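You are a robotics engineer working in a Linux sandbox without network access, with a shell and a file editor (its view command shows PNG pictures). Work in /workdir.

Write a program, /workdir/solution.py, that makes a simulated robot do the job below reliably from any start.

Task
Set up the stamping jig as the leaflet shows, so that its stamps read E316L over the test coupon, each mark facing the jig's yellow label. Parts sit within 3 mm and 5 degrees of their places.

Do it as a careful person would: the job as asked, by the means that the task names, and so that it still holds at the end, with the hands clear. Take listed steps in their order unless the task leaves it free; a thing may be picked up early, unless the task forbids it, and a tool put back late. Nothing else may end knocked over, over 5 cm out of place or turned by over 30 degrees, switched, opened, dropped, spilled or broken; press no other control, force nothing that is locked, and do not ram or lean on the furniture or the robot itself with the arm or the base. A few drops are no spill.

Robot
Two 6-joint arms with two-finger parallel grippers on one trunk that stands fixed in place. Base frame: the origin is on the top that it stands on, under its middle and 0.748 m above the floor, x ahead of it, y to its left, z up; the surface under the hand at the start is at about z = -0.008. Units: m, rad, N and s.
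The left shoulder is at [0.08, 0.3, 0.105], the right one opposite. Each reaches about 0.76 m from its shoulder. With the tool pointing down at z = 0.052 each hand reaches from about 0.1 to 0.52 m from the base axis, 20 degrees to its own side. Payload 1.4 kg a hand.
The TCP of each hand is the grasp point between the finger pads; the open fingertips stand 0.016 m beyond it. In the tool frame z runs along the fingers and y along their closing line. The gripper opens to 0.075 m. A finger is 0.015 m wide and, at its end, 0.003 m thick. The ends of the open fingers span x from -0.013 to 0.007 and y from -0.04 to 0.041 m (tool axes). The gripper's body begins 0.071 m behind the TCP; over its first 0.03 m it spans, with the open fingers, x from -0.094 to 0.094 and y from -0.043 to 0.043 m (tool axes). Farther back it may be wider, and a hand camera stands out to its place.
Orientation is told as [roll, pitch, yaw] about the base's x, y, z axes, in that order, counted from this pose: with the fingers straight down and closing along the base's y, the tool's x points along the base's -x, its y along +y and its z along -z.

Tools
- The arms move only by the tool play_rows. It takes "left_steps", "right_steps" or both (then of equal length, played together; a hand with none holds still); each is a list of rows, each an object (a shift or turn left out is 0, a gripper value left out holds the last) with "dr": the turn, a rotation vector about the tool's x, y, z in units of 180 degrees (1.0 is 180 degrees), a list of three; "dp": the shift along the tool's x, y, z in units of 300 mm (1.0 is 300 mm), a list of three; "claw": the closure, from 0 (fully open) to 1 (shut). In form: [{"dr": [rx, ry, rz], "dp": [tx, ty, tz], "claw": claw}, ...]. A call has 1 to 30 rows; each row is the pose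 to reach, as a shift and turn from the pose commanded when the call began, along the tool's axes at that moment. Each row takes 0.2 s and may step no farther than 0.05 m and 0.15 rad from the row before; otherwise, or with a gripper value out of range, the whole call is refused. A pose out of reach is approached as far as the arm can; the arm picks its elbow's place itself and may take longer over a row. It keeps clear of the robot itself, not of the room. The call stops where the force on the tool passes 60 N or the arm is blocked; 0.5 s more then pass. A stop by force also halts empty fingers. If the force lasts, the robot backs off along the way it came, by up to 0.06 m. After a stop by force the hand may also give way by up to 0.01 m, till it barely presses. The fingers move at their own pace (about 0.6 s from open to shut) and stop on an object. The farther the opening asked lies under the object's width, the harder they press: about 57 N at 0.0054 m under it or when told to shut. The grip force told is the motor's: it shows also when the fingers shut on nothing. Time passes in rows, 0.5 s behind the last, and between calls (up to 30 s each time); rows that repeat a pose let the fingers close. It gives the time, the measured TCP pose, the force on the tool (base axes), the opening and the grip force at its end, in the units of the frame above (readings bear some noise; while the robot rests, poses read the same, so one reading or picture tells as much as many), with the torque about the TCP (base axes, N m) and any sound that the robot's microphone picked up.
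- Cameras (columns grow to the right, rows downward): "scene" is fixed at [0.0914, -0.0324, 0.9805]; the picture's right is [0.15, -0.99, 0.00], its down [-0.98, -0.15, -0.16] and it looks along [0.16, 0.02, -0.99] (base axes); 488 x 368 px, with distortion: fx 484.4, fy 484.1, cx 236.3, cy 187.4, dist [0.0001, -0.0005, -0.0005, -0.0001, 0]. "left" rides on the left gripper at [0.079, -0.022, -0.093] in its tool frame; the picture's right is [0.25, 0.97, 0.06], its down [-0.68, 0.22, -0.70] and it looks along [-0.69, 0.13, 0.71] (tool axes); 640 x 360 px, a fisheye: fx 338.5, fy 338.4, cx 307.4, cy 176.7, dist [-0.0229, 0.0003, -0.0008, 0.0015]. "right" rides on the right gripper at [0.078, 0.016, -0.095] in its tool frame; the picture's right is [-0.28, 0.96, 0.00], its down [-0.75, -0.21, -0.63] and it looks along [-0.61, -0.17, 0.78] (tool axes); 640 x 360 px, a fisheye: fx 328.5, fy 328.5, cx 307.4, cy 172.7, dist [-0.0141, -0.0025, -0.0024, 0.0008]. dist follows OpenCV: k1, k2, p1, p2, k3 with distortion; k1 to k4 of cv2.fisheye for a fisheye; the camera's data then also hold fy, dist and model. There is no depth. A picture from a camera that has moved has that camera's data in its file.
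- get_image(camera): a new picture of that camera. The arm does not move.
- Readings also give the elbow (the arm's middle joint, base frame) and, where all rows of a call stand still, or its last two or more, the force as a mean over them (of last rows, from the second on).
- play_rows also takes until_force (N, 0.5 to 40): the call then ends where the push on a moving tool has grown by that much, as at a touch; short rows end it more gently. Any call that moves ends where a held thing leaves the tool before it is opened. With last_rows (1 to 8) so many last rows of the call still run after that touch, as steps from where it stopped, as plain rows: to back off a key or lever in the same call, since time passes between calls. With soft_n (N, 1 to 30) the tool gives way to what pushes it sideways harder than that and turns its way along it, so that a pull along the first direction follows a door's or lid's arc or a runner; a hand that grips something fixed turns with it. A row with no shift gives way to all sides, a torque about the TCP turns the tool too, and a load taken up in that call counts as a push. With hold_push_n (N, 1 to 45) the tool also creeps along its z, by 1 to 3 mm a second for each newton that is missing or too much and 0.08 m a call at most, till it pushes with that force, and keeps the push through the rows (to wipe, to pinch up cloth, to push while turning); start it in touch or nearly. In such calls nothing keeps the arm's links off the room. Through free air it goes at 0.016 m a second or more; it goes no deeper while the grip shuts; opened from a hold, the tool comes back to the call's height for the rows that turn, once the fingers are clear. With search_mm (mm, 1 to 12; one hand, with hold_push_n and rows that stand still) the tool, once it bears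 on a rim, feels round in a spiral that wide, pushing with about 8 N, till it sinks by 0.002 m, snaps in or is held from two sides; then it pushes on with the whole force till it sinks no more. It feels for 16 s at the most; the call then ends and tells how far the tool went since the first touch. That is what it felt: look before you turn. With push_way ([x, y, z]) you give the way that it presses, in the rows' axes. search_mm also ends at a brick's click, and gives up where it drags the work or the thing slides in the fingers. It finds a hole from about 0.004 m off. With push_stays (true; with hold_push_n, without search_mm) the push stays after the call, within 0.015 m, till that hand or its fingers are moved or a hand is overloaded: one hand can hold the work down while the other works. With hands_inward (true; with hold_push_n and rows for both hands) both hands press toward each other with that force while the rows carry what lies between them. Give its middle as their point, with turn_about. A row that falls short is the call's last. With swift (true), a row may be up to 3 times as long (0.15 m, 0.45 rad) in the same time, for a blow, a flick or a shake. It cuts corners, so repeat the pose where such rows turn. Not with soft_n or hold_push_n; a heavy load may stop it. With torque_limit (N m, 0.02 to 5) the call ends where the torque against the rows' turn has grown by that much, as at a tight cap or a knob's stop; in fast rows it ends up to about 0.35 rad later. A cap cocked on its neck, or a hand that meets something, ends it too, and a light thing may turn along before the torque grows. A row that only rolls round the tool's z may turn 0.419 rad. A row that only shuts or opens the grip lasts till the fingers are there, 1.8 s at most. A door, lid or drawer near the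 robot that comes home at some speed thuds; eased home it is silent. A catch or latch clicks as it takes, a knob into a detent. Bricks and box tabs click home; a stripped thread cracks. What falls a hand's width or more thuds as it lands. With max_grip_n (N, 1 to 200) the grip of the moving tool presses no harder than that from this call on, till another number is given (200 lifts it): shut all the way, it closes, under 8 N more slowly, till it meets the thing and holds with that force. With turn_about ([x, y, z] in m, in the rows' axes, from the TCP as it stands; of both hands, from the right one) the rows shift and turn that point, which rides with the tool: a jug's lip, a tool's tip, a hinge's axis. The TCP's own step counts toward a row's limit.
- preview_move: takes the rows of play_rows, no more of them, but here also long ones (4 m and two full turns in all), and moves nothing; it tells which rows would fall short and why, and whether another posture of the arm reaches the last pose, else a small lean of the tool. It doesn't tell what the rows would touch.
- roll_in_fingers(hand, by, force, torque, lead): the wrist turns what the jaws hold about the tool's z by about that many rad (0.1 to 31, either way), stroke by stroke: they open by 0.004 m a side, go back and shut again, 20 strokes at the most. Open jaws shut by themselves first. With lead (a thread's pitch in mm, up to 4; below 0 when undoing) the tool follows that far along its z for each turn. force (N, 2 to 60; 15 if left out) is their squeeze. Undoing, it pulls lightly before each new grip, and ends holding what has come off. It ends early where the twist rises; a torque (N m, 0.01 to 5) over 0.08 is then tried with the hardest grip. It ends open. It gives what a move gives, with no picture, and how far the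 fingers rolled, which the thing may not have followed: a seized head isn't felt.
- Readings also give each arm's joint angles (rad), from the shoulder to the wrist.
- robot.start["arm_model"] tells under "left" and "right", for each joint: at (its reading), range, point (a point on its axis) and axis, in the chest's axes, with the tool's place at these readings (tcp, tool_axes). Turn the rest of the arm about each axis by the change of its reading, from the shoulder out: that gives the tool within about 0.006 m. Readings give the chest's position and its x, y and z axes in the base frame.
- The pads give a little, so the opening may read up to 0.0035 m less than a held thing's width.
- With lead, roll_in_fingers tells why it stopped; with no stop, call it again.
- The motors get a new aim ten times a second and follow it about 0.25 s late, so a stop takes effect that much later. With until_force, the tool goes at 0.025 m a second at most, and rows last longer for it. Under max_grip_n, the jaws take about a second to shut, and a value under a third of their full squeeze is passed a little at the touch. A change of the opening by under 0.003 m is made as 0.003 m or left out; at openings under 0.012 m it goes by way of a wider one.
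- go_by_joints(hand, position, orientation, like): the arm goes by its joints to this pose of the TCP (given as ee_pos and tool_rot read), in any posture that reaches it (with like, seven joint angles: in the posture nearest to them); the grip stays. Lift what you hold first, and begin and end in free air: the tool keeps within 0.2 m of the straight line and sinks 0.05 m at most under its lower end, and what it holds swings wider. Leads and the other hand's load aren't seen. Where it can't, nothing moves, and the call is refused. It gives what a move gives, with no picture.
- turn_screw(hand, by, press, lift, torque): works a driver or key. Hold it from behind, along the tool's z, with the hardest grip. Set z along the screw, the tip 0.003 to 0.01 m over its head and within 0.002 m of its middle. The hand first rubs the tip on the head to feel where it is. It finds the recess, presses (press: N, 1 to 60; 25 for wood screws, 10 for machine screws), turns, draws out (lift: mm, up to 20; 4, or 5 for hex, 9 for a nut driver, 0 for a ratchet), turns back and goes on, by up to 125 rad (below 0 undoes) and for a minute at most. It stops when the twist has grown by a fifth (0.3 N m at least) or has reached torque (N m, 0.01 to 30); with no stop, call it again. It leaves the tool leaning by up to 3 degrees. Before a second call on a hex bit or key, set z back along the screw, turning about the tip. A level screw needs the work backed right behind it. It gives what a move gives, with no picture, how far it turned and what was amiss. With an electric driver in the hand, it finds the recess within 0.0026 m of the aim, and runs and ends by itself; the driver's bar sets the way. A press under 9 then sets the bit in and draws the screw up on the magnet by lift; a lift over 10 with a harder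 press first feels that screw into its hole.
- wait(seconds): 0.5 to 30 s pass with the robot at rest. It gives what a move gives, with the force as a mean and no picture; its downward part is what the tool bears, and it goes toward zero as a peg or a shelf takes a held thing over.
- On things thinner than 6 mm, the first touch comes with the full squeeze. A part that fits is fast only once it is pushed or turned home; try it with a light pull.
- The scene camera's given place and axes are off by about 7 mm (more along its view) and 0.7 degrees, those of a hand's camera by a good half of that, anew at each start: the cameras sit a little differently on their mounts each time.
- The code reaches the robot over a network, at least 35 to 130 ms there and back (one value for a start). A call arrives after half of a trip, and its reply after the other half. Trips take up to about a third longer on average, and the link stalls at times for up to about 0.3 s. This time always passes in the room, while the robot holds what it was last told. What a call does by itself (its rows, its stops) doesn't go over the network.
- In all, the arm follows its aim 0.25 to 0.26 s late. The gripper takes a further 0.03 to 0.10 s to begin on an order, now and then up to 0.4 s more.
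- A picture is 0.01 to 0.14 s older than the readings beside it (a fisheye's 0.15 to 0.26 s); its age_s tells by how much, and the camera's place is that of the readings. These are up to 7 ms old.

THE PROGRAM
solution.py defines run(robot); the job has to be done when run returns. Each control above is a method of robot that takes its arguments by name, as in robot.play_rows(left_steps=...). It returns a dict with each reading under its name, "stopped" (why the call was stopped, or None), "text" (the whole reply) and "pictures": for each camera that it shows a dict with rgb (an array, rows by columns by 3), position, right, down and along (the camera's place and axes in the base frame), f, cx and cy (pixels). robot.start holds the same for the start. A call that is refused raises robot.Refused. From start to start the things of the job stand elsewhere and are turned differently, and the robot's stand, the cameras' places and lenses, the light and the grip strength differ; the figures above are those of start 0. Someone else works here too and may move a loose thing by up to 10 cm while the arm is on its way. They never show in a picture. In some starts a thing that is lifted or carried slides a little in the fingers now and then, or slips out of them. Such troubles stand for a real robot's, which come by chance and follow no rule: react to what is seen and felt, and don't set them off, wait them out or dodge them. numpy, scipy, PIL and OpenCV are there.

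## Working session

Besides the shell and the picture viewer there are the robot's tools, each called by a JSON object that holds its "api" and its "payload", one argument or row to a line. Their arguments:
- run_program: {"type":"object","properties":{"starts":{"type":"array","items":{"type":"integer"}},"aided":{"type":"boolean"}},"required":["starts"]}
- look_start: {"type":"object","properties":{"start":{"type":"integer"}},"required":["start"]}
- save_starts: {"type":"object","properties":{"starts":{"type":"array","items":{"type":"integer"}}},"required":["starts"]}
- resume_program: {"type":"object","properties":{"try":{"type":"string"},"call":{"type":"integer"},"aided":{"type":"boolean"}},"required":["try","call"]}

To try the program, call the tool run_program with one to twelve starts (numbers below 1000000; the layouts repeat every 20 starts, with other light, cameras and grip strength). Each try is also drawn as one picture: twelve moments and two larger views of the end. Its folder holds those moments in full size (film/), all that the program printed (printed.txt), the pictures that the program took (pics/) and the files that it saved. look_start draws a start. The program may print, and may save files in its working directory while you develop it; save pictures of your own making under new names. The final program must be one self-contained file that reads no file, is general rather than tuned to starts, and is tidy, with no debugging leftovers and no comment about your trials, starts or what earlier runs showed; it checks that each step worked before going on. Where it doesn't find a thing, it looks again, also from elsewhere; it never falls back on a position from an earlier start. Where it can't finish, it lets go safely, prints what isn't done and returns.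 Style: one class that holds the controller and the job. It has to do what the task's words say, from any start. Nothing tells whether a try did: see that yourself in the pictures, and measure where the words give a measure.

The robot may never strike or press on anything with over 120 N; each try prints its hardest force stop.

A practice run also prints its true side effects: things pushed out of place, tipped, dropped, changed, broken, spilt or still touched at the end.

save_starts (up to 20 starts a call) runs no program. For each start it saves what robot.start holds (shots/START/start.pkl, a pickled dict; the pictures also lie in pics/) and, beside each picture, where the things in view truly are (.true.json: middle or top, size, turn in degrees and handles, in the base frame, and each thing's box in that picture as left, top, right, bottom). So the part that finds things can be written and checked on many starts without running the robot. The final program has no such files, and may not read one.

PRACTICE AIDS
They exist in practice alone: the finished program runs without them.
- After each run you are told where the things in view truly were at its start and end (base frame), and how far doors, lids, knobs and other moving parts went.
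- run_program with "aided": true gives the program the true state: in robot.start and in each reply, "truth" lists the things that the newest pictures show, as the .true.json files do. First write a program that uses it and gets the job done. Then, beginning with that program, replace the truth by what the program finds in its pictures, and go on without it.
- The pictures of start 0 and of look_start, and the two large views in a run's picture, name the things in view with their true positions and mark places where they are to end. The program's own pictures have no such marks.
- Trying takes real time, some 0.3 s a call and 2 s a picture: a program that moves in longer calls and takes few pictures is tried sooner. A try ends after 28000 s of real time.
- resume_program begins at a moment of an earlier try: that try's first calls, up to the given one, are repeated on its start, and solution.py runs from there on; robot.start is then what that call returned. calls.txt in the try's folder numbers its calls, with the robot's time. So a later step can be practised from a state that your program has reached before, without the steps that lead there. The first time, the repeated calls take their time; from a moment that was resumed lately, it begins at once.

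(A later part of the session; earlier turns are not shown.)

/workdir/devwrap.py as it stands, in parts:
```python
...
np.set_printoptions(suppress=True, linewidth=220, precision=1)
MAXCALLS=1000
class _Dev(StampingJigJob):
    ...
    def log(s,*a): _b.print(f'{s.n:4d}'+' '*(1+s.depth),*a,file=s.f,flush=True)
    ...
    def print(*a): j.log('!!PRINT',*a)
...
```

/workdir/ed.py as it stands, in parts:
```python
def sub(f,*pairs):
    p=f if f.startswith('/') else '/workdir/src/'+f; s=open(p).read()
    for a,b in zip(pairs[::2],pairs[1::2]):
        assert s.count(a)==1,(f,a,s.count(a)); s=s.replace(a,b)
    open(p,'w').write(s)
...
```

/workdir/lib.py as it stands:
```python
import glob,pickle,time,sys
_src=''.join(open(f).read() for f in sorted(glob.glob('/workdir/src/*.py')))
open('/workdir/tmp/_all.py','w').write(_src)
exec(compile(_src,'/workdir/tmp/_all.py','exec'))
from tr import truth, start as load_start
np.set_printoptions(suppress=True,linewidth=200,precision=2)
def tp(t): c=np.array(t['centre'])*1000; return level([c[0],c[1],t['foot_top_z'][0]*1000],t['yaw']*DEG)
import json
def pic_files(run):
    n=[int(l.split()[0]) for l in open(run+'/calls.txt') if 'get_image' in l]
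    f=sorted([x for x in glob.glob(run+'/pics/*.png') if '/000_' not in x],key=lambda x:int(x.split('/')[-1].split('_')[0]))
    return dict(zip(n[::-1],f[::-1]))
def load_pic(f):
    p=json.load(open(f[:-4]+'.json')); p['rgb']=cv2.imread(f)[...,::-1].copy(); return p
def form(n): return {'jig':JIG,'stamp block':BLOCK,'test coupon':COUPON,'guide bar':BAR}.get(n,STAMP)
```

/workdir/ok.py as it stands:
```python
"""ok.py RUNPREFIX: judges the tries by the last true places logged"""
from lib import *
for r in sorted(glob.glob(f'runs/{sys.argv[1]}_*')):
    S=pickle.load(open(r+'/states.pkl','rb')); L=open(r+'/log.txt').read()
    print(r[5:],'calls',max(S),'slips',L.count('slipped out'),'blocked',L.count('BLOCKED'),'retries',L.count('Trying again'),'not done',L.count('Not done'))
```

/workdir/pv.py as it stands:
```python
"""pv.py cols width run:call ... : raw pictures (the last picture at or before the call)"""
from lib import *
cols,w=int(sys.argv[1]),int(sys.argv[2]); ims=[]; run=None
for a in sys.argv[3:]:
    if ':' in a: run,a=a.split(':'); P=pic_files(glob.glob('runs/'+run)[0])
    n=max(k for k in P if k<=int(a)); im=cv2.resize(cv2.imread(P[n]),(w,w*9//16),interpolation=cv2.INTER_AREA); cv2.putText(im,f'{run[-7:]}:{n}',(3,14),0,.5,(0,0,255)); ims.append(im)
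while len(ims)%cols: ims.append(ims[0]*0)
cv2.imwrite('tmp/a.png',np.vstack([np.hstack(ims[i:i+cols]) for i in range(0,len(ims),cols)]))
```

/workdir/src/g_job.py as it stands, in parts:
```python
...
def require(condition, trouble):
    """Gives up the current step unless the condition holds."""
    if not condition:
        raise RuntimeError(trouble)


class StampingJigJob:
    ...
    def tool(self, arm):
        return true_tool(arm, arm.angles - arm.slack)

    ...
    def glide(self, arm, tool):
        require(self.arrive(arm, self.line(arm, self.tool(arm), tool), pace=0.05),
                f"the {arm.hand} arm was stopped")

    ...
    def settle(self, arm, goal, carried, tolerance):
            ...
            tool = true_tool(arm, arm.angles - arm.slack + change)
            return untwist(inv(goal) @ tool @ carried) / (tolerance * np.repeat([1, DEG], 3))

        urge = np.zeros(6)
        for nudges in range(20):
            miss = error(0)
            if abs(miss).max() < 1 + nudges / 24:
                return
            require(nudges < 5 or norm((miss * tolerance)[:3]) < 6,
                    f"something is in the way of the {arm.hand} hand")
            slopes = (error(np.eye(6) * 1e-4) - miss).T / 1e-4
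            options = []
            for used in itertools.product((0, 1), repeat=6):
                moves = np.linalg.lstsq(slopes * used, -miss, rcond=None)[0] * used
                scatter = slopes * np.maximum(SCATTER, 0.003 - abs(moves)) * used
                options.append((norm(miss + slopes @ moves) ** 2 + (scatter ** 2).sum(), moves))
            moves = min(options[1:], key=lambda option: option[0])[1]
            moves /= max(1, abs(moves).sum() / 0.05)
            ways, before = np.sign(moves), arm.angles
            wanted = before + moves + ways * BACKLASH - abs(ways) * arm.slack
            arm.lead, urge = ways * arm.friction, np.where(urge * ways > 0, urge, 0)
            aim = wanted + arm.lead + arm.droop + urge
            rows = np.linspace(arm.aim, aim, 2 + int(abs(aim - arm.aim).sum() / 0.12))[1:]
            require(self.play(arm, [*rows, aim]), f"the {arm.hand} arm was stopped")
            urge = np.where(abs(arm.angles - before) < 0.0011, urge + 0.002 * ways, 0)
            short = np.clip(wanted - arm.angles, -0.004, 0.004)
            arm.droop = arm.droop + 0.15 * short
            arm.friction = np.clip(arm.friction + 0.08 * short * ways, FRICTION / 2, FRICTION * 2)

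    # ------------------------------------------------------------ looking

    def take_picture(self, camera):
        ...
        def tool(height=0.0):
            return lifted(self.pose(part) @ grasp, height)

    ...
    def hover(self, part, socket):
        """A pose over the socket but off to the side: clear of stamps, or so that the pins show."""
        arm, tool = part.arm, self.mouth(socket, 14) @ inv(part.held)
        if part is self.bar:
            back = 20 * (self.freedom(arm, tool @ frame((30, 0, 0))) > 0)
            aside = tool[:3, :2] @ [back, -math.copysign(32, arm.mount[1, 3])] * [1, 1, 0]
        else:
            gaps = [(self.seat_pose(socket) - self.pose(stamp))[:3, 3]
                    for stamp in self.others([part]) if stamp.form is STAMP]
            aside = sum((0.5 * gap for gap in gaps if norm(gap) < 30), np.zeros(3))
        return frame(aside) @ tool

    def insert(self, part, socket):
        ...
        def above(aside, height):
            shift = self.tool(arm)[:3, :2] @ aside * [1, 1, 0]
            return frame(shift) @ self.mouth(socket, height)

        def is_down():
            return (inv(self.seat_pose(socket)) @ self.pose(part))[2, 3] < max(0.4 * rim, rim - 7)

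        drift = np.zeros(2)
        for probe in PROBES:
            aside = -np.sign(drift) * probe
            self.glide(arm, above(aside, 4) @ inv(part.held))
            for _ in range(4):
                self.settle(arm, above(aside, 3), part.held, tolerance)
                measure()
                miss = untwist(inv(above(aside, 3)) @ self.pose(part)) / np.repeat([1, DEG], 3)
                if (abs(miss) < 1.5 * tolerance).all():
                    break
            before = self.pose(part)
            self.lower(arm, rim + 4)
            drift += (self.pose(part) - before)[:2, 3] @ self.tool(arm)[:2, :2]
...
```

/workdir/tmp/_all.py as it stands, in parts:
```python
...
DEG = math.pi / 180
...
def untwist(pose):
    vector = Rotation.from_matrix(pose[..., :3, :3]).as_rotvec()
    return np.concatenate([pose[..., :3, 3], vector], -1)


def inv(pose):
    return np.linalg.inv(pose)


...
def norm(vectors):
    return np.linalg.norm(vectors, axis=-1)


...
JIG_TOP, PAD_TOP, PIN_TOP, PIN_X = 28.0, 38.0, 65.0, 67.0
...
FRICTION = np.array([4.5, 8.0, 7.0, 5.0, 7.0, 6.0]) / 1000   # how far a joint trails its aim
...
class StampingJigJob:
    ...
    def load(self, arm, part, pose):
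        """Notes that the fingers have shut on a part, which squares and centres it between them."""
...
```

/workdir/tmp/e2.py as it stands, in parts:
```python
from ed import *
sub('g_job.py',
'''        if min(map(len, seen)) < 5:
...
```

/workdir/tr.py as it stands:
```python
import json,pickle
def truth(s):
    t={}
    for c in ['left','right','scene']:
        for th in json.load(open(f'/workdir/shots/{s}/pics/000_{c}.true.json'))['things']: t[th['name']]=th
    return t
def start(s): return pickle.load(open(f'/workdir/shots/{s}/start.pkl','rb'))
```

```bash
cd /workdir && cat > t37.py <<'E'
from lib import *
for run in sorted(glob.glob('runs/'+sys.argv[1]+'*')):
    S=pickle.load(open(run+'/states.pkl','rb')); on=0
    for l in open(run+'/log.txt'):
        w=l.split()
        if 'PUT guide' in l: on=1
        elif on and w[1]=='load':
            on+=1
            if on==3: s=S[int(w[0])]; e=untwist(inv(s['things'][0][2])@s['things'][3][2]); print(run[-7:],w[0],'hover',e[:3]-[0,0,PIN_TOP*s['scale']],e[3:]/DEG,end=' ')
        elif on==3 and (w[1]=='settle' or '!!' in l): print(' '.join(w[1:])[:60]); on=0
E
python3 t37.py 027; grep -h "settle None 20" runs/02[0-6]*/log.txt | sed 's/.*->//; s/droop.*//; s/  */ /g' | head -30 | tr '\n' ' '; sed -n '155,163p;269,275p' runs/027_start63/calls.txt; python3 pv.py 3 520 027_start63:156 169 269
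```

```text
start48 136 hover [ 17.16 -33.06   7.81] [-1.06 -0.1   0.47] settle None 7 [-2. -3.2 -0. -0.2 0.1 0.3] -> [-0.2 -0.2 0.1 
start54 153 hover [ 18.41 -32.88   7.92] [-0.53 -0.27 -0.08] settle None 9 [ 1.6 -2.5 -1.5 -0.3 -0.4 0.5] -> [ 0.3 -0.3 -
start60 132 hover [-19.47  32.6   12.3 ] [ 0.48 -0.58  0.07] settle None 6 [ 1.4 3.7 -1.2 0.8 -0.4 0.1] -> [-0. -0.1 -0.8
start61 134 hover [-18.41  34.23  10.77] [0.88 0.14 0.24] settle None 6 [ 0.6 2.6 -1.4 0.4 0.3 0.4] -> [ 0.4 0.3 -0.6 
start62 128 hover [ 17.49 -33.87  13.96] [-0.15  0.5   0.24] settle None 1 [-1. -2.1 -0.8 -0.1 0.4 -0.1] -> [-0.2 0.2 -0.
start63 156 hover [-14.9   32.64   7.74] [-0.54 -1.42  0.29] !!PRINT Trying again: something is in the way of the left ha
start63 169 hover [ 13.33 -35.9   10.75] [-0.75  2.29  0.06] settle None 11 [-2.3 -4.6 -0.9 -0.4 1.7 -0.4] -> [-0.5 -0.2 
start74 142 hover [ 18.57 -32.68  10.14] [-0.28 -0.26  0.2 ] settle None 6 [ 1.8 -2.2 -1.6 -0. -0.5 0.2] -> [ 0.5 -0.2 -0
start94 156 hover [ 20.42 -33.61   8.24] [-0.7  -0.88  0.18] settle None 6 [ 1.5 -3.4 -1.7 -0.2 -0.7 -0.1] -> [ 0.4 -0.3 
 [-0. -0.4 -4.5 0.1 0.3 0. ]   [ 0.1 0.4 -3.1 0.1 0.5 0. ]   [-1.8 -0.3 -0.3 -0.5 0.3 0.7]   [ 0.7 0.3 -3.5 -0.6 0.3 0.1]   [ 1.1 0.8 -3. -0.3 0.2 0.2]   [-2.2 0. -0.1 -0.8 1. 0.3]   [-2.4 -1.2 -0.2 -0.9 0.6 0.9]   [-0.2 0. -1.1 2.3 0.3 -0.1]   [-0.1 0.6 3.1 -0.8 0.2 0.7]   [ 0.3 1. 4. -0.6 0.9 0.5]   [0.1 2.2 4. 0.2 1.8 0.6]   [ 1.3 1.6 3. -0.5 1.4 -0.4]   [ 0.7 1.8 2.4 -1. 0.6 0.1]   [ 1.4 1.5 3.5 -0.6 0.9 0.4]   [ 0.3 2. 3.6 -0.9 0.4 -0.8]   [ 1.3 1.4 4.2 -0.7 -0.3 -0.5]   [ 0.3 1.3 2. -0.5 1.2 -1. ]  155 334.7 s play_rows
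156 334.8 s get_image
157 339.5 s play_rows
158 340.5 s play_rows
159 341.5 s play_rows
160 342.5 s play_rows
161 343.5 s play_rows
162 344.5 s play_rows
163 344.6 s preview_move
269 583.6 s get_image
270 586.8 s play_rows
271 588.0 s play_rows
272 588.9 s play_rows
273 589.9 s play_rows
274 590.9 s play_rows
275 601.9 s play_rows
```

View /workdir/tmp/a.png

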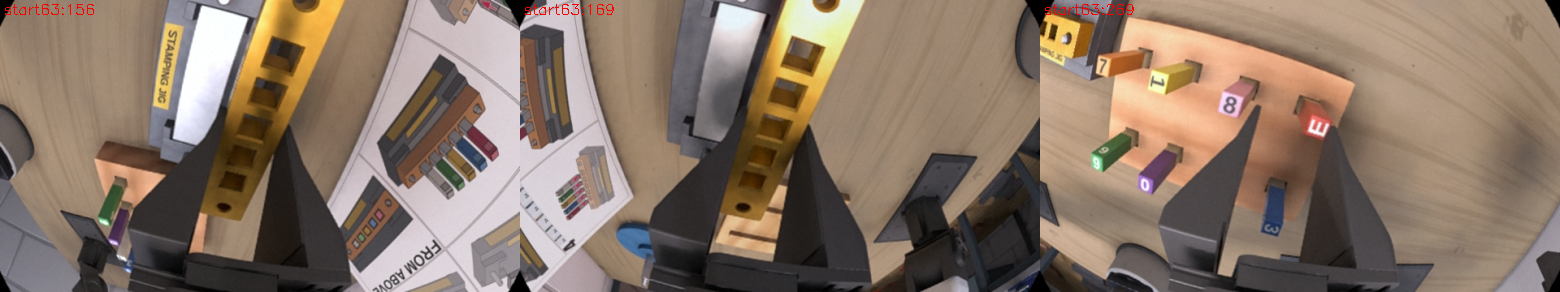

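```bash
cd /workdir && PYTHONPATH=. python3 - <<'E'
from ed import *
sub('g_job.py','''            self.glide(arm, above(aside, 4) @ inv(part.held))
''','''            for height in (14, 4) if part is self.bar else [4]:
                self.glide(arm, above(aside, height) @ inv(part.held))
''',
'''            aside = tool[:3, :2] @ [back, -math.copysign(32, arm.mount[1, 3])] * [1, 1, 0]
''','''            aside = np.r_[tool[:2, :2] @ [back, -math.copysign(32, arm.mount[1, 3])], 4]
''',
'''            require(nudges < 5 or norm((miss * tolerance)[:3]) < 6,
                    f"something is in the way of the {arm.hand} hand")
''','''            if nudges > 4 and norm((miss * tolerance)[:3]) > 6:
                break
''',
'''            arm.friction = np.clip(arm.friction + 0.08 * short * ways, FRICTION / 2, FRICTION * 2)
''','''            arm.friction = np.clip(arm.friction + 0.08 * short * ways, FRICTION / 2, FRICTION * 2)
        require(norm((miss * tolerance)[:3]) < 6 and abs(miss[:2]).max() < 3,
                f"something is in the way of the {arm.hand} hand")
''')
E
./build.sh; awk 'length>100' src/*.py; sed -i 's/^MAXCALLS=1000/MAXCALLS=1300/' devwrap.py; ./build.sh; ./lg.sh 027_start63 255 262 'plan'
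```

```text
 258 plan E ('left', 6.7, 'hole 0', 1, 'tilt', 20, 'k', 1) 0.2
```

{"api": "run_program", "payload": {
  "starts": [63,64,65,66,67,68,69,70,71,72]
}}

```text
start 63: the program ran to its end; ended at 974 s after 467 calls; force stops 0; side effects: none; picture: runs/028_start63/film.png
truly, at the start (base frame, m): stamping jig base middle [0.336, 0.101, 0.031], turned -104.0 degrees; test coupon middle [0.255, 0.346, 0.024], turned 83.0 degrees; guide bar middle [0.317, 0.332, 0.029], turned -81.0 degrees; green stamp middle [0.231, -0.028, 0.043], turned 82.0 degrees; white stamp middle [0.218, -0.121, 0.043], turned -5.0 degrees; blue stamp middle [0.211, -0.167, 0.043], turned 172.0 degrees; yellow stamp middle [0.296, -0.084, 0.043], turned 82.0 degrees; red stamp middle [0.283, -0.177, 0.043], turned 83.0 degrees; guide board middle [0.282, 0.334, 0.008], turned -107.0 degrees; pink stamp middle [0.29, -0.131, 0.043], turned -98.0 degrees; turntable base middle [0.507, 0.461, 0.045], turned -145.0 degrees; stamp block middle [0.257, -0.102, 0.013], turned -98.0 degrees; leaflet middle [0.577, 0.091, 0.13], turned -92.0 degrees; orange stamp middle [0.303, -0.038, 0.043], turned -98.0 degrees; purple stamp middle [0.224, -0.074, 0.043], turned -98.0 degrees; blanket middle [0.388, 0.709, 0.019], its own corners [[0.306, 0.716, 0.0], [0.401, 0.642, -0.002], [0.463, 0.607, -0.002], [0.452, 0.791, -0.002]], 18% lying open
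truly, at the end (base frame, m): stamping jig base middle [0.336, 0.101, 0.031], turned -104.0 degrees; test coupon middle [0.336, 0.101, 0.031], turned -104.0 degrees; guide bar middle [0.336, 0.101, 0.048], turned -104.0 degrees; green stamp middle [0.331, 0.08, 0.078], turned -104.0 degrees; white stamp middle [0.326, 0.061, 0.078], turned -104.0 degrees; blue stamp middle [0.341, 0.121, 0.078], turned -104.0 degrees; yellow stamp middle [0.336, 0.101, 0.078], turned -104.0 degrees; red stamp middle [0.346, 0.141, 0.078], turned -105.0 degrees; guide board middle [0.282, 0.334, 0.008], turned -107.0 degrees; pink stamp middle [0.29, -0.131, 0.043], turned -98.0 degrees; stamp block middle [0.257, -0.102, 0.013], turned -98.0 degrees; turntable base middle [0.507, 0.461, 0.045], turned -145.0 degrees; purple stamp middle [0.224, -0.074, 0.043], turned -98.0 degrees; blanket middle [0.388, 0.709, 0.019], its own corners [[0.306, 0.716, 0.0], [0.401, 0.642, -0.002], [0.463, 0.607, -0.002], [0.452, 0.791, -0.002]], 18% lying open; orange stamp middle [0.302, -0.038, 0.043], turned -98.0 degrees

start 64: the program ran to its end; ended at 707 s after 347 calls; force stops 0; side effects: none; picture: runs/028_start64/film.png
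truly, at the start (base frame, m): stamping jig base middle [0.295, -0.013, 0.024], turned 4.0 degrees; test coupon middle [0.258, 0.242, 0.019], turned 100.0 degrees; guide bar middle [0.328, 0.244, 0.024], turned -75.0 degrees; green stamp middle [0.304, -0.258, 0.035], turned 101.0 degrees; white stamp middle [0.37, -0.245, 0.035], turned -167.0 degrees; blue stamp middle [0.279, -0.131, 0.035], turned 101.0 degrees; yellow stamp middle [0.296, -0.216, 0.035], turned 101.0 degrees; red stamp middle [0.353, -0.161, 0.035], turned 101.0 degrees; pink stamp middle [0.361, -0.203, 0.035], turned -79.0 degrees; guide board middle [0.295, 0.247, 0.004], turned -82.0 degrees; stamp block middle [0.324, -0.188, 0.008], turned -79.0 degrees; purple stamp middle [0.287, -0.174, 0.035], turned -79.0 degrees; orange stamp middle [0.345, -0.118, 0.035], turned -79.0 degrees; turntable base middle [0.497, 0.478, 0.036], turned -44.0 degrees; leaflet middle [0.61, -0.033, 0.126], turned -82.0 degrees; blanket middle [0.286, 0.633, 0.015], its own corners [[0.205, 0.622, -0.004], [0.314, 0.57, -0.006], [0.381, 0.549, -0.006], [0.332, 0.727, -0.006]], 18% lying open
truly, at the end (base frame, m): stamping jig base middle [0.295, -0.013, 0.024], turned 4.0 degrees; test coupon middle [0.296, -0.013, 0.025], turned -176.0 degrees; guide bar middle [0.295, -0.013, 0.04], turned 5.0 degrees; green stamp middle [0.314, -0.011, 0.068], turned 3.0 degrees; white stamp middle [0.333, -0.009, 0.068], turned 4.0 degrees; blue stamp middle [0.276, -0.014, 0.068], turned 6.0 degrees; yellow stamp middle [0.295, -0.013, 0.068], turned 4.0 degrees; red stamp middle [0.256, -0.016, 0.068], turned 5.0 degrees; guide board middle [0.295, 0.247, 0.004], turned -82.0 degrees; purple stamp middle [0.287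, -0.174, 0.035], turned -79.0 degrees; pink stamp middle [0.361, -0.203, 0.035], turned -79.0 degrees; stamp block middle [0.324, -0.188, 0.008], turned -79.0 degrees; blanket middle [0.286, 0.633, 0.015], its own corners [[0.205, 0.622, -0.004], [0.314, 0.57, -0.006], [0.381, 0.549, -0.006], [0.332, 0.727, -0.006]], 18% lying open; orange stamp middle [0.345, -0.118, 0.035], turned -79.0 degrees; turntable base middle [0.497, 0.478, 0.036], turned -44.0 degrees

start 65: the program ran to its end; ended at 729 s after 357 calls; force stops 0; side effects: none; picture: runs/028_start65/film.png
truly, at the start (base frame, m): stamping jig base middle [0.203, 0.07, 0.034], turned 9.0 degrees; test coupon middle [0.19, 0.282, 0.025], turned 106.0 degrees; guide bar middle [0.271, 0.279, 0.03], turned -92.0 degrees; green stamp middle [0.263, -0.09, 0.046], turned 99.0 degrees; white stamp middle [0.36, -0.22, 0.046], turned 99.0 degrees; blue stamp middle [0.344, -0.125, 0.046], turned 99.0 degrees; yellow stamp middle [0.278, -0.185, 0.046], turned 99.0 degrees; red stamp middle [0.286, -0.232, 0.046], turned 99.0 degrees; pink stamp middle [0.352, -0.173, 0.046], turned -81.0 degrees; stamp block middle [0.311, -0.155, 0.016], turned -81.0 degrees; turntable base middle [0.381, 0.457, 0.045], turned -100.0 degrees; guide board middle [0.231, 0.281, 0.009], turned -92.0 degrees; purple stamp middle [0.271, -0.138, 0.046], turned -81.0 degrees; orange stamp middle [0.336, -0.078, 0.046], turned -81.0 degrees; leaflet middle [0.557, 0.089, 0.132], turned -85.0 degrees; blanket middle [0.2, 0.663, 0.021], its own corners [[0.119, 0.646, 0.003], [0.233, 0.602, 0.0], [0.301, 0.587, 0.001], [0.238, 0.76, 0.0]], 18% lying open
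truly, at the end (base frame, m): stamping jig base middle [0.203, 0.07, 0.034], turned 9.0 degrees; test coupon middle [0.203, 0.07, 0.035], turned -171.0 degrees; guide bar middle [0.203, 0.07, 0.052], turned 9.0 degrees; green stamp middle [0.224, 0.073, 0.083], turned 10.0 degrees; white stamp middle [0.245, 0.077, 0.083], turned 9.0 degrees; blue stamp middle [0.182, 0.067, 0.083], turned 9.0 degrees; yellow stamp middle [0.203, 0.07, 0.083], turned 8.0 degrees; red stamp middle [0.161, 0.064, 0.083], turned 7.0 degrees; guide board middle [0.231, 0.281, 0.009], turned -92.0 degrees; turntable base middle [0.381, 0.457, 0.045], turned -100.0 degrees; pink stamp middle [0.352, -0.173, 0.046], turned -81.0 degrees; purple stamp middle [0.27, -0.138, 0.046], turned -81.0 degrees; stamp block middle [0.311, -0.155, 0.016], turned -81.0 degrees; blanket middle [0.2, 0.663, 0.021], its own corners [[0.119, 0.646, 0.003], [0.233, 0.602, 0.0], [0.301, 0.587, 0.001], [0.238, 0.76, 0.0]], 18% lying open; orange stamp middle [0.336, -0.078, 0.046], turned -81.0 degrees

start 66: the program ran to its end; ended at 693 s after 350 calls; force stops 0; side effects: none; picture: runs/028_start66/film.png
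truly, at the start (base frame, m): stamping jig base middle [0.279, 0.168, 0.028], turned -131.0 degrees; test coupon middle [0.416, 0.361, 0.023], turned -134.0 degrees; guide bar middle [0.452, 0.319, 0.028], turned 42.0 degrees; green stamp middle [0.235, 0.018, 0.039], turned -125.0 degrees; white stamp middle [0.18, -0.046, 0.039], turned 50.0 degrees; blue stamp middle [0.153, -0.078, 0.039], turned -44.0 degrees; yellow stamp middle [0.257, -0.056, 0.039], turned 50.0 degrees; red stamp middle [0.203, -0.121, 0.039], turned 50.0 degrees; guide board middle [0.445, 0.333, 0.008], turned -134.0 degrees; pink stamp middle [0.23, -0.088, 0.039], turned -130.0 degrees; orange stamp middle [0.285, -0.024, 0.039], turned -130.0 degrees; stamp block middle [0.219, -0.051, 0.012], turned -130.0 degrees; leaflet middle [0.558, -0.003, 0.13], turned -126.0 degrees; purple stamp middle [0.208, -0.014, 0.039], turned -130.0 degrees; turntable base middle [0.72, 0.441, 0.041], turned -87.0 degrees; blanket middle [0.632, 0.653, 0.019], its own corners [[0.558, 0.69, 0.001], [0.619, 0.585, -0.001], [0.663, 0.53, -0.001], [0.722, 0.705, -0.001]], 18% lying open
truly, at the end (base frame, m): stamping jig base middle [0.279, 0.168, 0.028], turned -131.0 degrees; test coupon middle [0.279, 0.168, 0.029], turned -131.0 degrees; guide bar middle [0.279, 0.168, 0.043], turned 49.0 degrees; green stamp middle [0.267, 0.154, 0.071], turned -131.0 degrees; white stamp middle [0.254, 0.139, 0.071], turned -131.0 degrees; blue stamp middle [0.292, 0.182, 0.071], turned -132.0 degrees; yellow stamp middle [0.279, 0.167, 0.071], turned -131.0 degrees; red stamp middle [0.304, 0.196, 0.071], turned -131.0 degrees; guide board middle [0.445, 0.333, 0.008], turned -134.0 degrees; pink stamp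 middle [0.23, -0.088, 0.039], turned -130.0 degrees; stamp block middle [0.219, -0.051, 0.012], turned -130.0 degrees; orange stamp middle [0.285, -0.024, 0.039], turned -130.0 degrees; purple stamp middle [0.208, -0.014, 0.039], turned -130.0 degrees

start 67: the program ran to its end; ended at 740 s after 353 calls; force stops 0; side effects: none; picture: runs/028_start67/film.png
truly, at the start (base frame, m): stamping jig base middle [0.285, 0.02, 0.027], turned 5.0 degrees; test coupon middle [0.248, 0.185, 0.02], turned -96.0 degrees; guide bar middle [0.328, 0.187, 0.026], turned 90.0 degrees; green stamp middle [0.222, -0.234, 0.037], turned 89.0 degrees; white stamp middle [0.225, -0.151, 0.037], turned 84.0 degrees; blue stamp middle [0.286, -0.278, 0.037], turned 89.0 degrees; yellow stamp middle [0.288, -0.194, 0.037], turned 89.0 degrees; red stamp middle [0.221, -0.276, 0.037], turned 89.0 degrees; pink stamp middle [0.287, -0.236, 0.037], turned -91.0 degrees; turntable base middle [0.396, 0.386, 0.041], turned -115.0 degrees; stamp block middle [0.255, -0.214, 0.01], turned -91.0 degrees; purple stamp middle [0.223, -0.192, 0.037], turned -91.0 degrees; orange stamp middle [0.29, -0.152, 0.037], turned -91.0 degrees; guide board middle [0.279, 0.204, 0.007], turned -94.0 degrees; leaflet middle [0.505, -0.062, 0.129], turned -100.0 degrees; blanket middle [0.298, 0.602, 0.018], its own corners [[0.216, 0.6, 0.0], [0.318, 0.536, -0.003], [0.382, 0.507, -0.003], [0.354, 0.689, -0.003]], 18% lying open
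truly, at the end (base frame, m): stamping jig base middle [0.285, 0.02, 0.027], turned 5.0 degrees; test coupon middle [0.285, 0.02, 0.027], turned 5.0 degrees; guide bar middle [0.285, 0.02, 0.042], turned -175.0 degrees; green stamp middle [0.303, 0.021, 0.069], turned 5.0 degrees; white stamp middle [0.322, 0.023, 0.069], turned 5.0 degrees; blue stamp middle [0.267, 0.018, 0.069], turned 5.0 degrees; yellow stamp middle [0.285, 0.02, 0.069], turned 5.0 degrees; red stamp middle [0.248, 0.017, 0.069], turned 5.0 degrees; pink stamp middle [0.287, -0.236, 0.037], turned -92.0 degrees; turntable base middle [0.396, 0.386, 0.041], turned -115.0 degrees; stamp block middle [0.255, -0.214, 0.01], turned -92.0 degrees; purple stamp middle [0.223, -0.192, 0.037], turned -92.0 degrees; guide board middle [0.279, 0.204, 0.007], turned -94.0 degrees; blanket middle [0.298, 0.602, 0.018], its own corners [[0.216, 0.6, 0.0], [0.318, 0.536, -0.003], [0.382, 0.507, -0.003], [0.354, 0.689, -0.003]], 18% lying open; orange stamp middle [0.29, -0.152, 0.037], turned -92.0 degrees; leaflet middle [0.505, -0.062, 0.129], turned -100.0 degrees

start 68: the program ran to its end; ended at 807 s after 412 calls; force stops 0; side effects: none; picture: runs/028_start68/film.png
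truly, at the start (base frame, m): stamping jig base middle [0.342, -0.034, 0.021], turned 177.0 degrees; test coupon middle [0.302, 0.157, 0.016], turned 82.0 degrees; guide bar middle [0.389, 0.155, 0.021], turned -103.0 degrees; green stamp middle [0.24, -0.233, 0.031], turned 75.0 degrees; white stamp middle [0.229, -0.273, 0.031], turned 75.0 degrees; blue stamp middle [0.262, -0.152, 0.031], turned 75.0 degrees; yellow stamp middle [0.313, -0.209, 0.031], turned 75.0 degrees; red stamp middle [0.292, -0.29, 0.031], turned 75.0 degrees; pink stamp middle [0.302, -0.249, 0.031], turned -105.0 degrees; turntable base middle [0.505, 0.314, 0.036], turned -98.0 degrees; orange stamp middle [0.324, -0.169, 0.031], turned -105.0 degrees; stamp block middle [0.277, -0.221, 0.005], turned -105.0 degrees; guide board middle [0.34, 0.152, 0.001], turned -98.0 degrees; purple stamp middle [0.251, -0.193, 0.031], turned -105.0 degrees; leaflet middle [0.567, -0.15, 0.123], turned -105.0 degrees; blanket middle [0.445, 0.556, 0.012], its own corners [[0.364, 0.568, -0.006], [0.455, 0.488, -0.008], [0.514, 0.449, -0.008], [0.514, 0.634, -0.008]], 18% lying open
truly, at the end (base frame, m): stamping jig base middle [0.342, -0.034, 0.021], turned 177.0 degrees; test coupon middle [0.341, -0.034, 0.021], turned 176.0 degrees; guide bar middle [0.342, -0.034, 0.036], turned -3.0 degrees; green stamp middle [0.323, -0.033, 0.063], turned 177.0 degrees; white stamp middle [0.305, -0.032, 0.063], turned 177.0 degrees; blue stamp middle [0.36, -0.036, 0.063], turned 177.0 degrees; yellow stamp middle [0.342, -0.034, 0.063], turned 177.0 degrees; red stamp middle [0.379, -0.037, 0.063], turned 177.0 degrees; pink stamp middle [0.302, -0.249, 0.031], turned -105.0 degrees; stamp block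 middle [0.277, -0.221, 0.005], turned -105.0 degrees; purple stamp middle [0.251, -0.193, 0.031], turned -105.0 degrees; orange stamp middle [0.324, -0.169, 0.031], turned -105.0 degrees; blanket middle [0.445, 0.556, 0.012], its own corners [[0.364, 0.568, -0.006], [0.455, 0.488, -0.008], [0.514, 0.449, -0.008], [0.514, 0.634, -0.008]], 18% lying open; guide board middle [0.34, 0.152, 0.001], turned -98.0 degrees; turntable base middle [0.505, 0.314, 0.036], turned -98.0 degrees; leaflet middle [0.567, -0.15, 0.123], turned -105.0 degrees

start 69: the program ran to its end; ended at 772 s after 359 calls; force stops 0; side effects: none; picture: runs/028_start69/film.png
truly, at the start (base frame, m): stamping jig base middle [0.295, 0.017, 0.025], turned 169.0 degrees; test coupon middle [0.212, 0.181, 0.019], turned 80.0 degrees; guide bar middle [0.279, 0.155, 0.023], turned 83.0 degrees; green stamp middle [0.335, -0.157, 0.036], turned 83.0 degrees; white stamp middle [0.274, -0.106, 0.036], turned -100.0 degrees; blue stamp middle [0.257, -0.234, 0.036], turned 83.0 degrees; yellow stamp middle [0.263, -0.191, 0.036], turned 79.0 degrees; red stamp middle [0.324, -0.243, 0.036], turned -11.0 degrees; pink stamp middle [0.329, -0.2, 0.036], turned -97.0 degrees; stamp block middle [0.299, -0.174, 0.009], turned -97.0 degrees; orange stamp middle [0.34, -0.114, 0.036], turned -97.0 degrees; purple stamp middle [0.268, -0.149, 0.036], turned -97.0 degrees; turntable base middle [0.491, 0.458, 0.039], turned -61.0 degrees; guide board middle [0.251, 0.174, 0.004], turned -100.0 degrees; leaflet middle [0.566, 0.048, 0.127], turned -84.0 degrees; blanket middle [0.282, 0.638, 0.016], its own corners [[0.2, 0.63, -0.003], [0.307, 0.573, -0.005], [0.373, 0.549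, -0.005], [0.332, 0.729, -0.005]], 18% lying open
truly, at the end (base frame, m): stamping jig base middle [0.295, 0.017, 0.025], turned 169.0 degrees; test coupon middle [0.295, 0.018, 0.026], turned 169.0 degrees; guide bar middle [0.295, 0.017, 0.041], turned 169.0 degrees; green stamp middle [0.277, 0.021, 0.069], turned 168.0 degrees; white stamp middle [0.258, 0.025, 0.069], turned 169.0 degrees; blue stamp middle [0.314, 0.013, 0.069], turned 168.0 degrees; yellow stamp middle [0.295, 0.017, 0.069], turned 169.0 degrees; red stamp middle [0.333, 0.01, 0.069], turned 168.0 degrees; pink stamp middle [0.329, -0.2, 0.036], turned -97.0 degrees; guide board middle [0.251, 0.174, 0.004], turned -100.0 degrees; stamp block middle [0.299, -0.174, 0.009], turned -97.0 degrees; purple stamp middle [0.268, -0.149, 0.036], turned -97.0 degrees; blanket middle [0.282, 0.638, 0.016], its own corners [[0.2, 0.63, -0.003], [0.307, 0.573, -0.005], [0.373, 0.549, -0.005], [0.332, 0.729, -0.005]], 18% lying open; turntable base middle [0.491, 0.458, 0.039], turned -61.0 degrees; orange stamp middle [0.34, -0.114, 0.036], turned -97.0 degrees

start 70: the program ran to its end; ended at 915 s after 455 calls; force stops 0; side effects: none; picture: runs/028_start70/film.png
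truly, at the start (base frame, m): stamping jig base middle [0.298, 0.032, 0.034], turned -176.0 degrees; test coupon middle [0.261, 0.196, 0.025], turned 114.0 degrees; guide bar middle [0.316, 0.226, 0.03], turned 113.0 degrees; green stamp middle [0.313, -0.263, 0.046], turned 86.0 degrees; white stamp middle [0.319, -0.168, 0.046], turned 85.0 degrees; blue stamp middle [0.239, -0.258, 0.046], turned 86.0 degrees; yellow stamp middle [0.242, -0.21, 0.046], turned 180.0 degrees; red stamp middle [0.249, -0.115, 0.046], turned 86.0 degrees; pink stamp middle [0.316, -0.215, 0.046], turned -94.0 degrees; turntable base middle [0.487, 0.4, 0.049], turned -134.0 degrees; guide board middle [0.282, 0.202, 0.01], turned -85.0 degrees; stamp block middle [0.281, -0.189, 0.016], turned -94.0 degrees; orange stamp middle [0.323, -0.121, 0.046], turned -94.0 degrees; purple stamp middle [0.246, -0.163, 0.046], turned -94.0 degrees; leaflet middle [0.56, -0.062, 0.132], turned -87.0 degrees; blanket middle [0.265, 0.61, 0.021], its own corners [[0.183, 0.601, 0.003], [0.29, 0.545, 0.001], [0.357, 0.522, 0.001], [0.314, 0.702, 0.001]], 18% lying open
truly, at the end (base frame, m): stamping jig base middle [0.298, 0.032, 0.034], turned -176.0 degrees; test coupon middle [0.298, 0.032, 0.035], turned -177.0 degrees; guide bar middle [0.298, 0.032, 0.051], turned -176.0 degrees; green stamp middle [0.277, 0.031, 0.082], turned -178.0 degrees; white stamp middle [0.256, 0.03, 0.082], turned -176.0 degrees; blue stamp middle [0.319, 0.033, 0.082], turned -176.0 degrees; yellow stamp middle [0.299, 0.032, 0.082], turned -176.0 degrees; red stamp middle [0.34, 0.034, 0.082], turned -176.0 degrees; pink stamp middle [0.316, -0.215, 0.046], turned -94.0 degrees; guide board middle [0.282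, 0.202, 0.01], turned -85.0 degrees; blanket middle [0.265, 0.61, 0.021], its own corners [[0.183, 0.601, 0.003], [0.29, 0.545, 0.001], [0.357, 0.522, 0.001], [0.314, 0.702, 0.001]], 18% lying open; purple stamp middle [0.246, -0.163, 0.046], turned -94.0 degrees; stamp block middle [0.281, -0.189, 0.016], turned -94.0 degrees; turntable base middle [0.487, 0.4, 0.049], turned -134.0 degrees; orange stamp middle [0.323, -0.121, 0.046], turned -94.0 degrees

start 71: the program ran to its end; ended at 1054 s after 504 calls; force stops 0; side effects: none; picture: runs/028_start71/film.png
truly, at the start (base frame, m): stamping jig base middle [0.292, 0.074, 0.024], turned -21.0 degrees; test coupon middle [0.229, 0.262, 0.016], turned -84.0 degrees; guide bar middle [0.292, 0.268, 0.021], turned 105.0 degrees; green stamp middle [0.346, -0.245, 0.036], turned 94.0 degrees; white stamp middle [0.34, -0.155, 0.036], turned -81.0 degrees; blue stamp middle [0.276, -0.25, 0.036], turned 94.0 degrees; yellow stamp middle [0.273, -0.205, 0.036], turned 94.0 degrees; red stamp middle [0.267, -0.115, 0.036], turned 6.0 degrees; pink stamp middle [0.343, -0.2, 0.036], turned -86.0 degrees; guide board middle [0.271, 0.261, 0.001], turned -91.0 degrees; stamp block middle [0.307, -0.18, 0.007], turned -86.0 degrees; purple stamp middle [0.27, -0.16, 0.036], turned -86.0 degrees; turntable base middle [0.424, 0.466, 0.035], turned -93.0 degrees; orange stamp middle [0.337, -0.11, 0.036], turned -86.0 degrees; leaflet middle [0.57, -0.024, 0.124], turned -74.0 degrees; blanket middle [0.279, 0.668, 0.013], its own corners [[0.197, 0.657, -0.005], [0.306, 0.605, -0.008], [0.374, 0.584, -0.008], [0.324, 0.762, -0.008]], 18% lying open
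truly, at the end (base frame, m): stamping jig base middle [0.292, 0.074, 0.024], turned -21.0 degrees; test coupon middle [0.292, 0.073, 0.025], turned -21.0 degrees; guide bar middle [0.292, 0.074, 0.041], turned -21.0 degrees; green stamp middle [0.311, 0.066, 0.07], turned -19.0 degrees; white stamp middle [0.329, 0.059, 0.07], turned -21.0 degrees; blue stamp middle [0.273, 0.081, 0.07], turned -21.0 degrees; yellow stamp middle [0.291, 0.074, 0.07], turned -21.0 degrees; red stamp middle [0.254, 0.088, 0.07], turned -22.0 degrees; guide board middle [0.271, 0.261, 0.001], turned -91.0 degrees; turntable base middle [0.424, 0.466, 0.035], turned -93.0 degrees; pink stamp middle [0.343, -0.2, 0.036], turned -86.0 degrees; purple stamp middle [0.27, -0.16, 0.036], turned -86.0 degrees; stamp block middle [0.307, -0.18, 0.007], turned -86.0 degrees; blanket middle [0.279, 0.668, 0.013], its own corners [[0.197, 0.657, -0.005], [0.306, 0.605, -0.008], [0.374, 0.584, -0.008], [0.324, 0.762, -0.008]], 18% lying open; orange stamp middle [0.337, -0.11, 0.036], turned -86.0 degrees

start 72: the program ran to its end; ended at 777 s after 357 calls; force stops 0; side effects: none; picture: runs/028_start72/film.png
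truly, at the start (base frame, m): stamping jig base middle [0.315, 0.067, 0.026], turned -70.0 degrees; test coupon middle [0.228, 0.271, 0.019], turned 99.0 degrees; guide bar middle [0.313, 0.266, 0.024], turned 75.0 degrees; green stamp middle [0.409, -0.183, 0.038], turned 111.0 degrees; white stamp middle [0.326, -0.166, 0.038], turned 111.0 degrees; blue stamp middle [0.294, -0.08, 0.038], turned 111.0 degrees; yellow stamp middle [0.376, -0.098, 0.038], turned 111.0 degrees; red stamp middle [0.342, -0.209, 0.038], turned 111.0 degrees; pink stamp middle [0.393, -0.14, 0.038], turned -69.0 degrees; guide board middle [0.269, 0.278, 0.003], turned -81.0 degrees; stamp block middle [0.351, -0.132, 0.008], turned -69.0 degrees; purple stamp middle [0.31, -0.123, 0.038], turned -69.0 degrees; leaflet middle [0.579, 0.149, 0.126], turned -76.0 degrees; orange stamp middle [0.36, -0.055, 0.038], turned -69.0 degrees; turntable base middle [0.443, 0.538, 0.04], turned -113.0 degrees; blanket middle [0.21, 0.658, 0.015], its own corners [[0.131, 0.637, -0.004], [0.246, 0.598, -0.006], [0.315, 0.586, -0.006], [0.244, 0.756, -0.006]], 18% lying open
truly, at the end (base frame, m): stamping jig base middle [0.315, 0.067, 0.026], turned -70.0 degrees; test coupon middle [0.315, 0.067, 0.027], turned 110.0 degrees; guide bar middle [0.315, 0.067, 0.043], turned -70.0 degrees; green stamp middle [0.322, 0.048, 0.072], turned -69.0 degrees; white stamp middle [0.329, 0.029, 0.072], turned -69.0 degrees; blue stamp middle [0.308, 0.086, 0.072], turned -70.0 degrees; yellow stamp middle [0.315, 0.068, 0.072], turned -70.0 degrees; red stamp middle [0.301, 0.105, 0.072], turned -70.0 degrees; guide board middle [0.269, 0.278, 0.003], turned -81.0 degrees; turntable base middle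 [0.443, 0.538, 0.04], turned -113.0 degrees; blanket middle [0.21, 0.658, 0.015], its own corners [[0.131, 0.637, -0.004], [0.246, 0.598, -0.006], [0.315, 0.586, -0.006], [0.244, 0.756, -0.006]], 18% lying open; purple stamp middle [0.31, -0.123, 0.038], turned -69.0 degrees; stamp block middle [0.351, -0.132, 0.008], turned -69.0 degrees; pink stamp middle [0.393, -0.14, 0.038], turned -69.0 degrees; orange stamp middle [0.36, -0.055, 0.038], turned -69.0 degrees; leaflet middle [0.579, 0.149, 0.126], turned -76.0 degrees
```

```bash
cd /workdir && ls && cat build.sh && wc -l src/*.py && python3 ok.py 028 && for d in runs/028_start*; do echo "== $d"; cat $d/printed.txt | head -20; done
```

```text
build.sh
bundle.py
devwrap.py
ed.py
errfit.py
ev.sh
explib.py
feas.py
fing.py
fing2.py
fitall.py
kin.py
kinpart.py
lg.sh
lib.py
models0.py
mon.py
mont.py
ok.py
ov.py
pics
pv.py
runs
shots
showfit.py
solution.py
src
start0
t1.py
t10.py
t11.py
t12.py
t13.py
t14.py
t15.py
t16.py
t17.py
t18.py
t19.py
t2.py
t20.py
t21.py
t22.py
t23.py
t24.py
t25.py
t26.py
t27.py
t28.py
t29.py
t3.py
t30.py
t31.py
t32.py
t33.py
t34.py
t35.py
t36.py
t37.py
t4.py
t5.py
t6.py
t7.py
t8.py
t9.py
tab.py
tfind.py
tmc.py
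tmc2.py
tmount.py
tmp
tplan.py
tq.py
tr.py
tslide.py
tw.py
vis.py
x_drop.py
x_move.py
x_piv.py
x_slip.py
#!/bin/sh
# build.sh [final | extra.py]
cd /workdir; cat src/*.py > solution.py; [ "$1" = final ] || cat devwrap.py $1 >> solution.py; python3 -c "import solution"
   119 src/a_geom.py
   178 src/b_shapes.py
   168 src/c_fit.py
   126 src/d_find.py
   117 src/e_marks.py
   130 src/f_arm.py
  1236 src/g_job.py
  2074 total
028_start63 calls 465 slips 1 blocked 0 retries 1 not done 0
028_start64 calls 345 slips 0 blocked 1 retries 0 not done 0
028_start65 calls 355 slips 0 blocked 2 retries 0 not done 0
028_start66 calls 348 slips 0 blocked 0 retries 0 not done 0
028_start67 calls 351 slips 0 blocked 0 retries 0 not done 0
028_start68 calls 410 slips 0 blocked 1 retries 0 not done 0
028_start69 calls 357 slips 0 blocked 0 retries 1 not done 0
028_start70 calls 453 slips 0 blocked 1 retries 2 not done 0
028_start71 calls 502 slips 1 blocked 0 retries 1 not done 0
028_start72 calls 355 slips 0 blocked 0 retries 0 not done 0
== runs/028_start63
== runs/028_start64
== runs/028_start65
== runs/028_start66
== runs/028_start67
== runs/028_start68
== runs/028_start69
== runs/028_start70
== runs/028_start71
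== runs/028_start72
```

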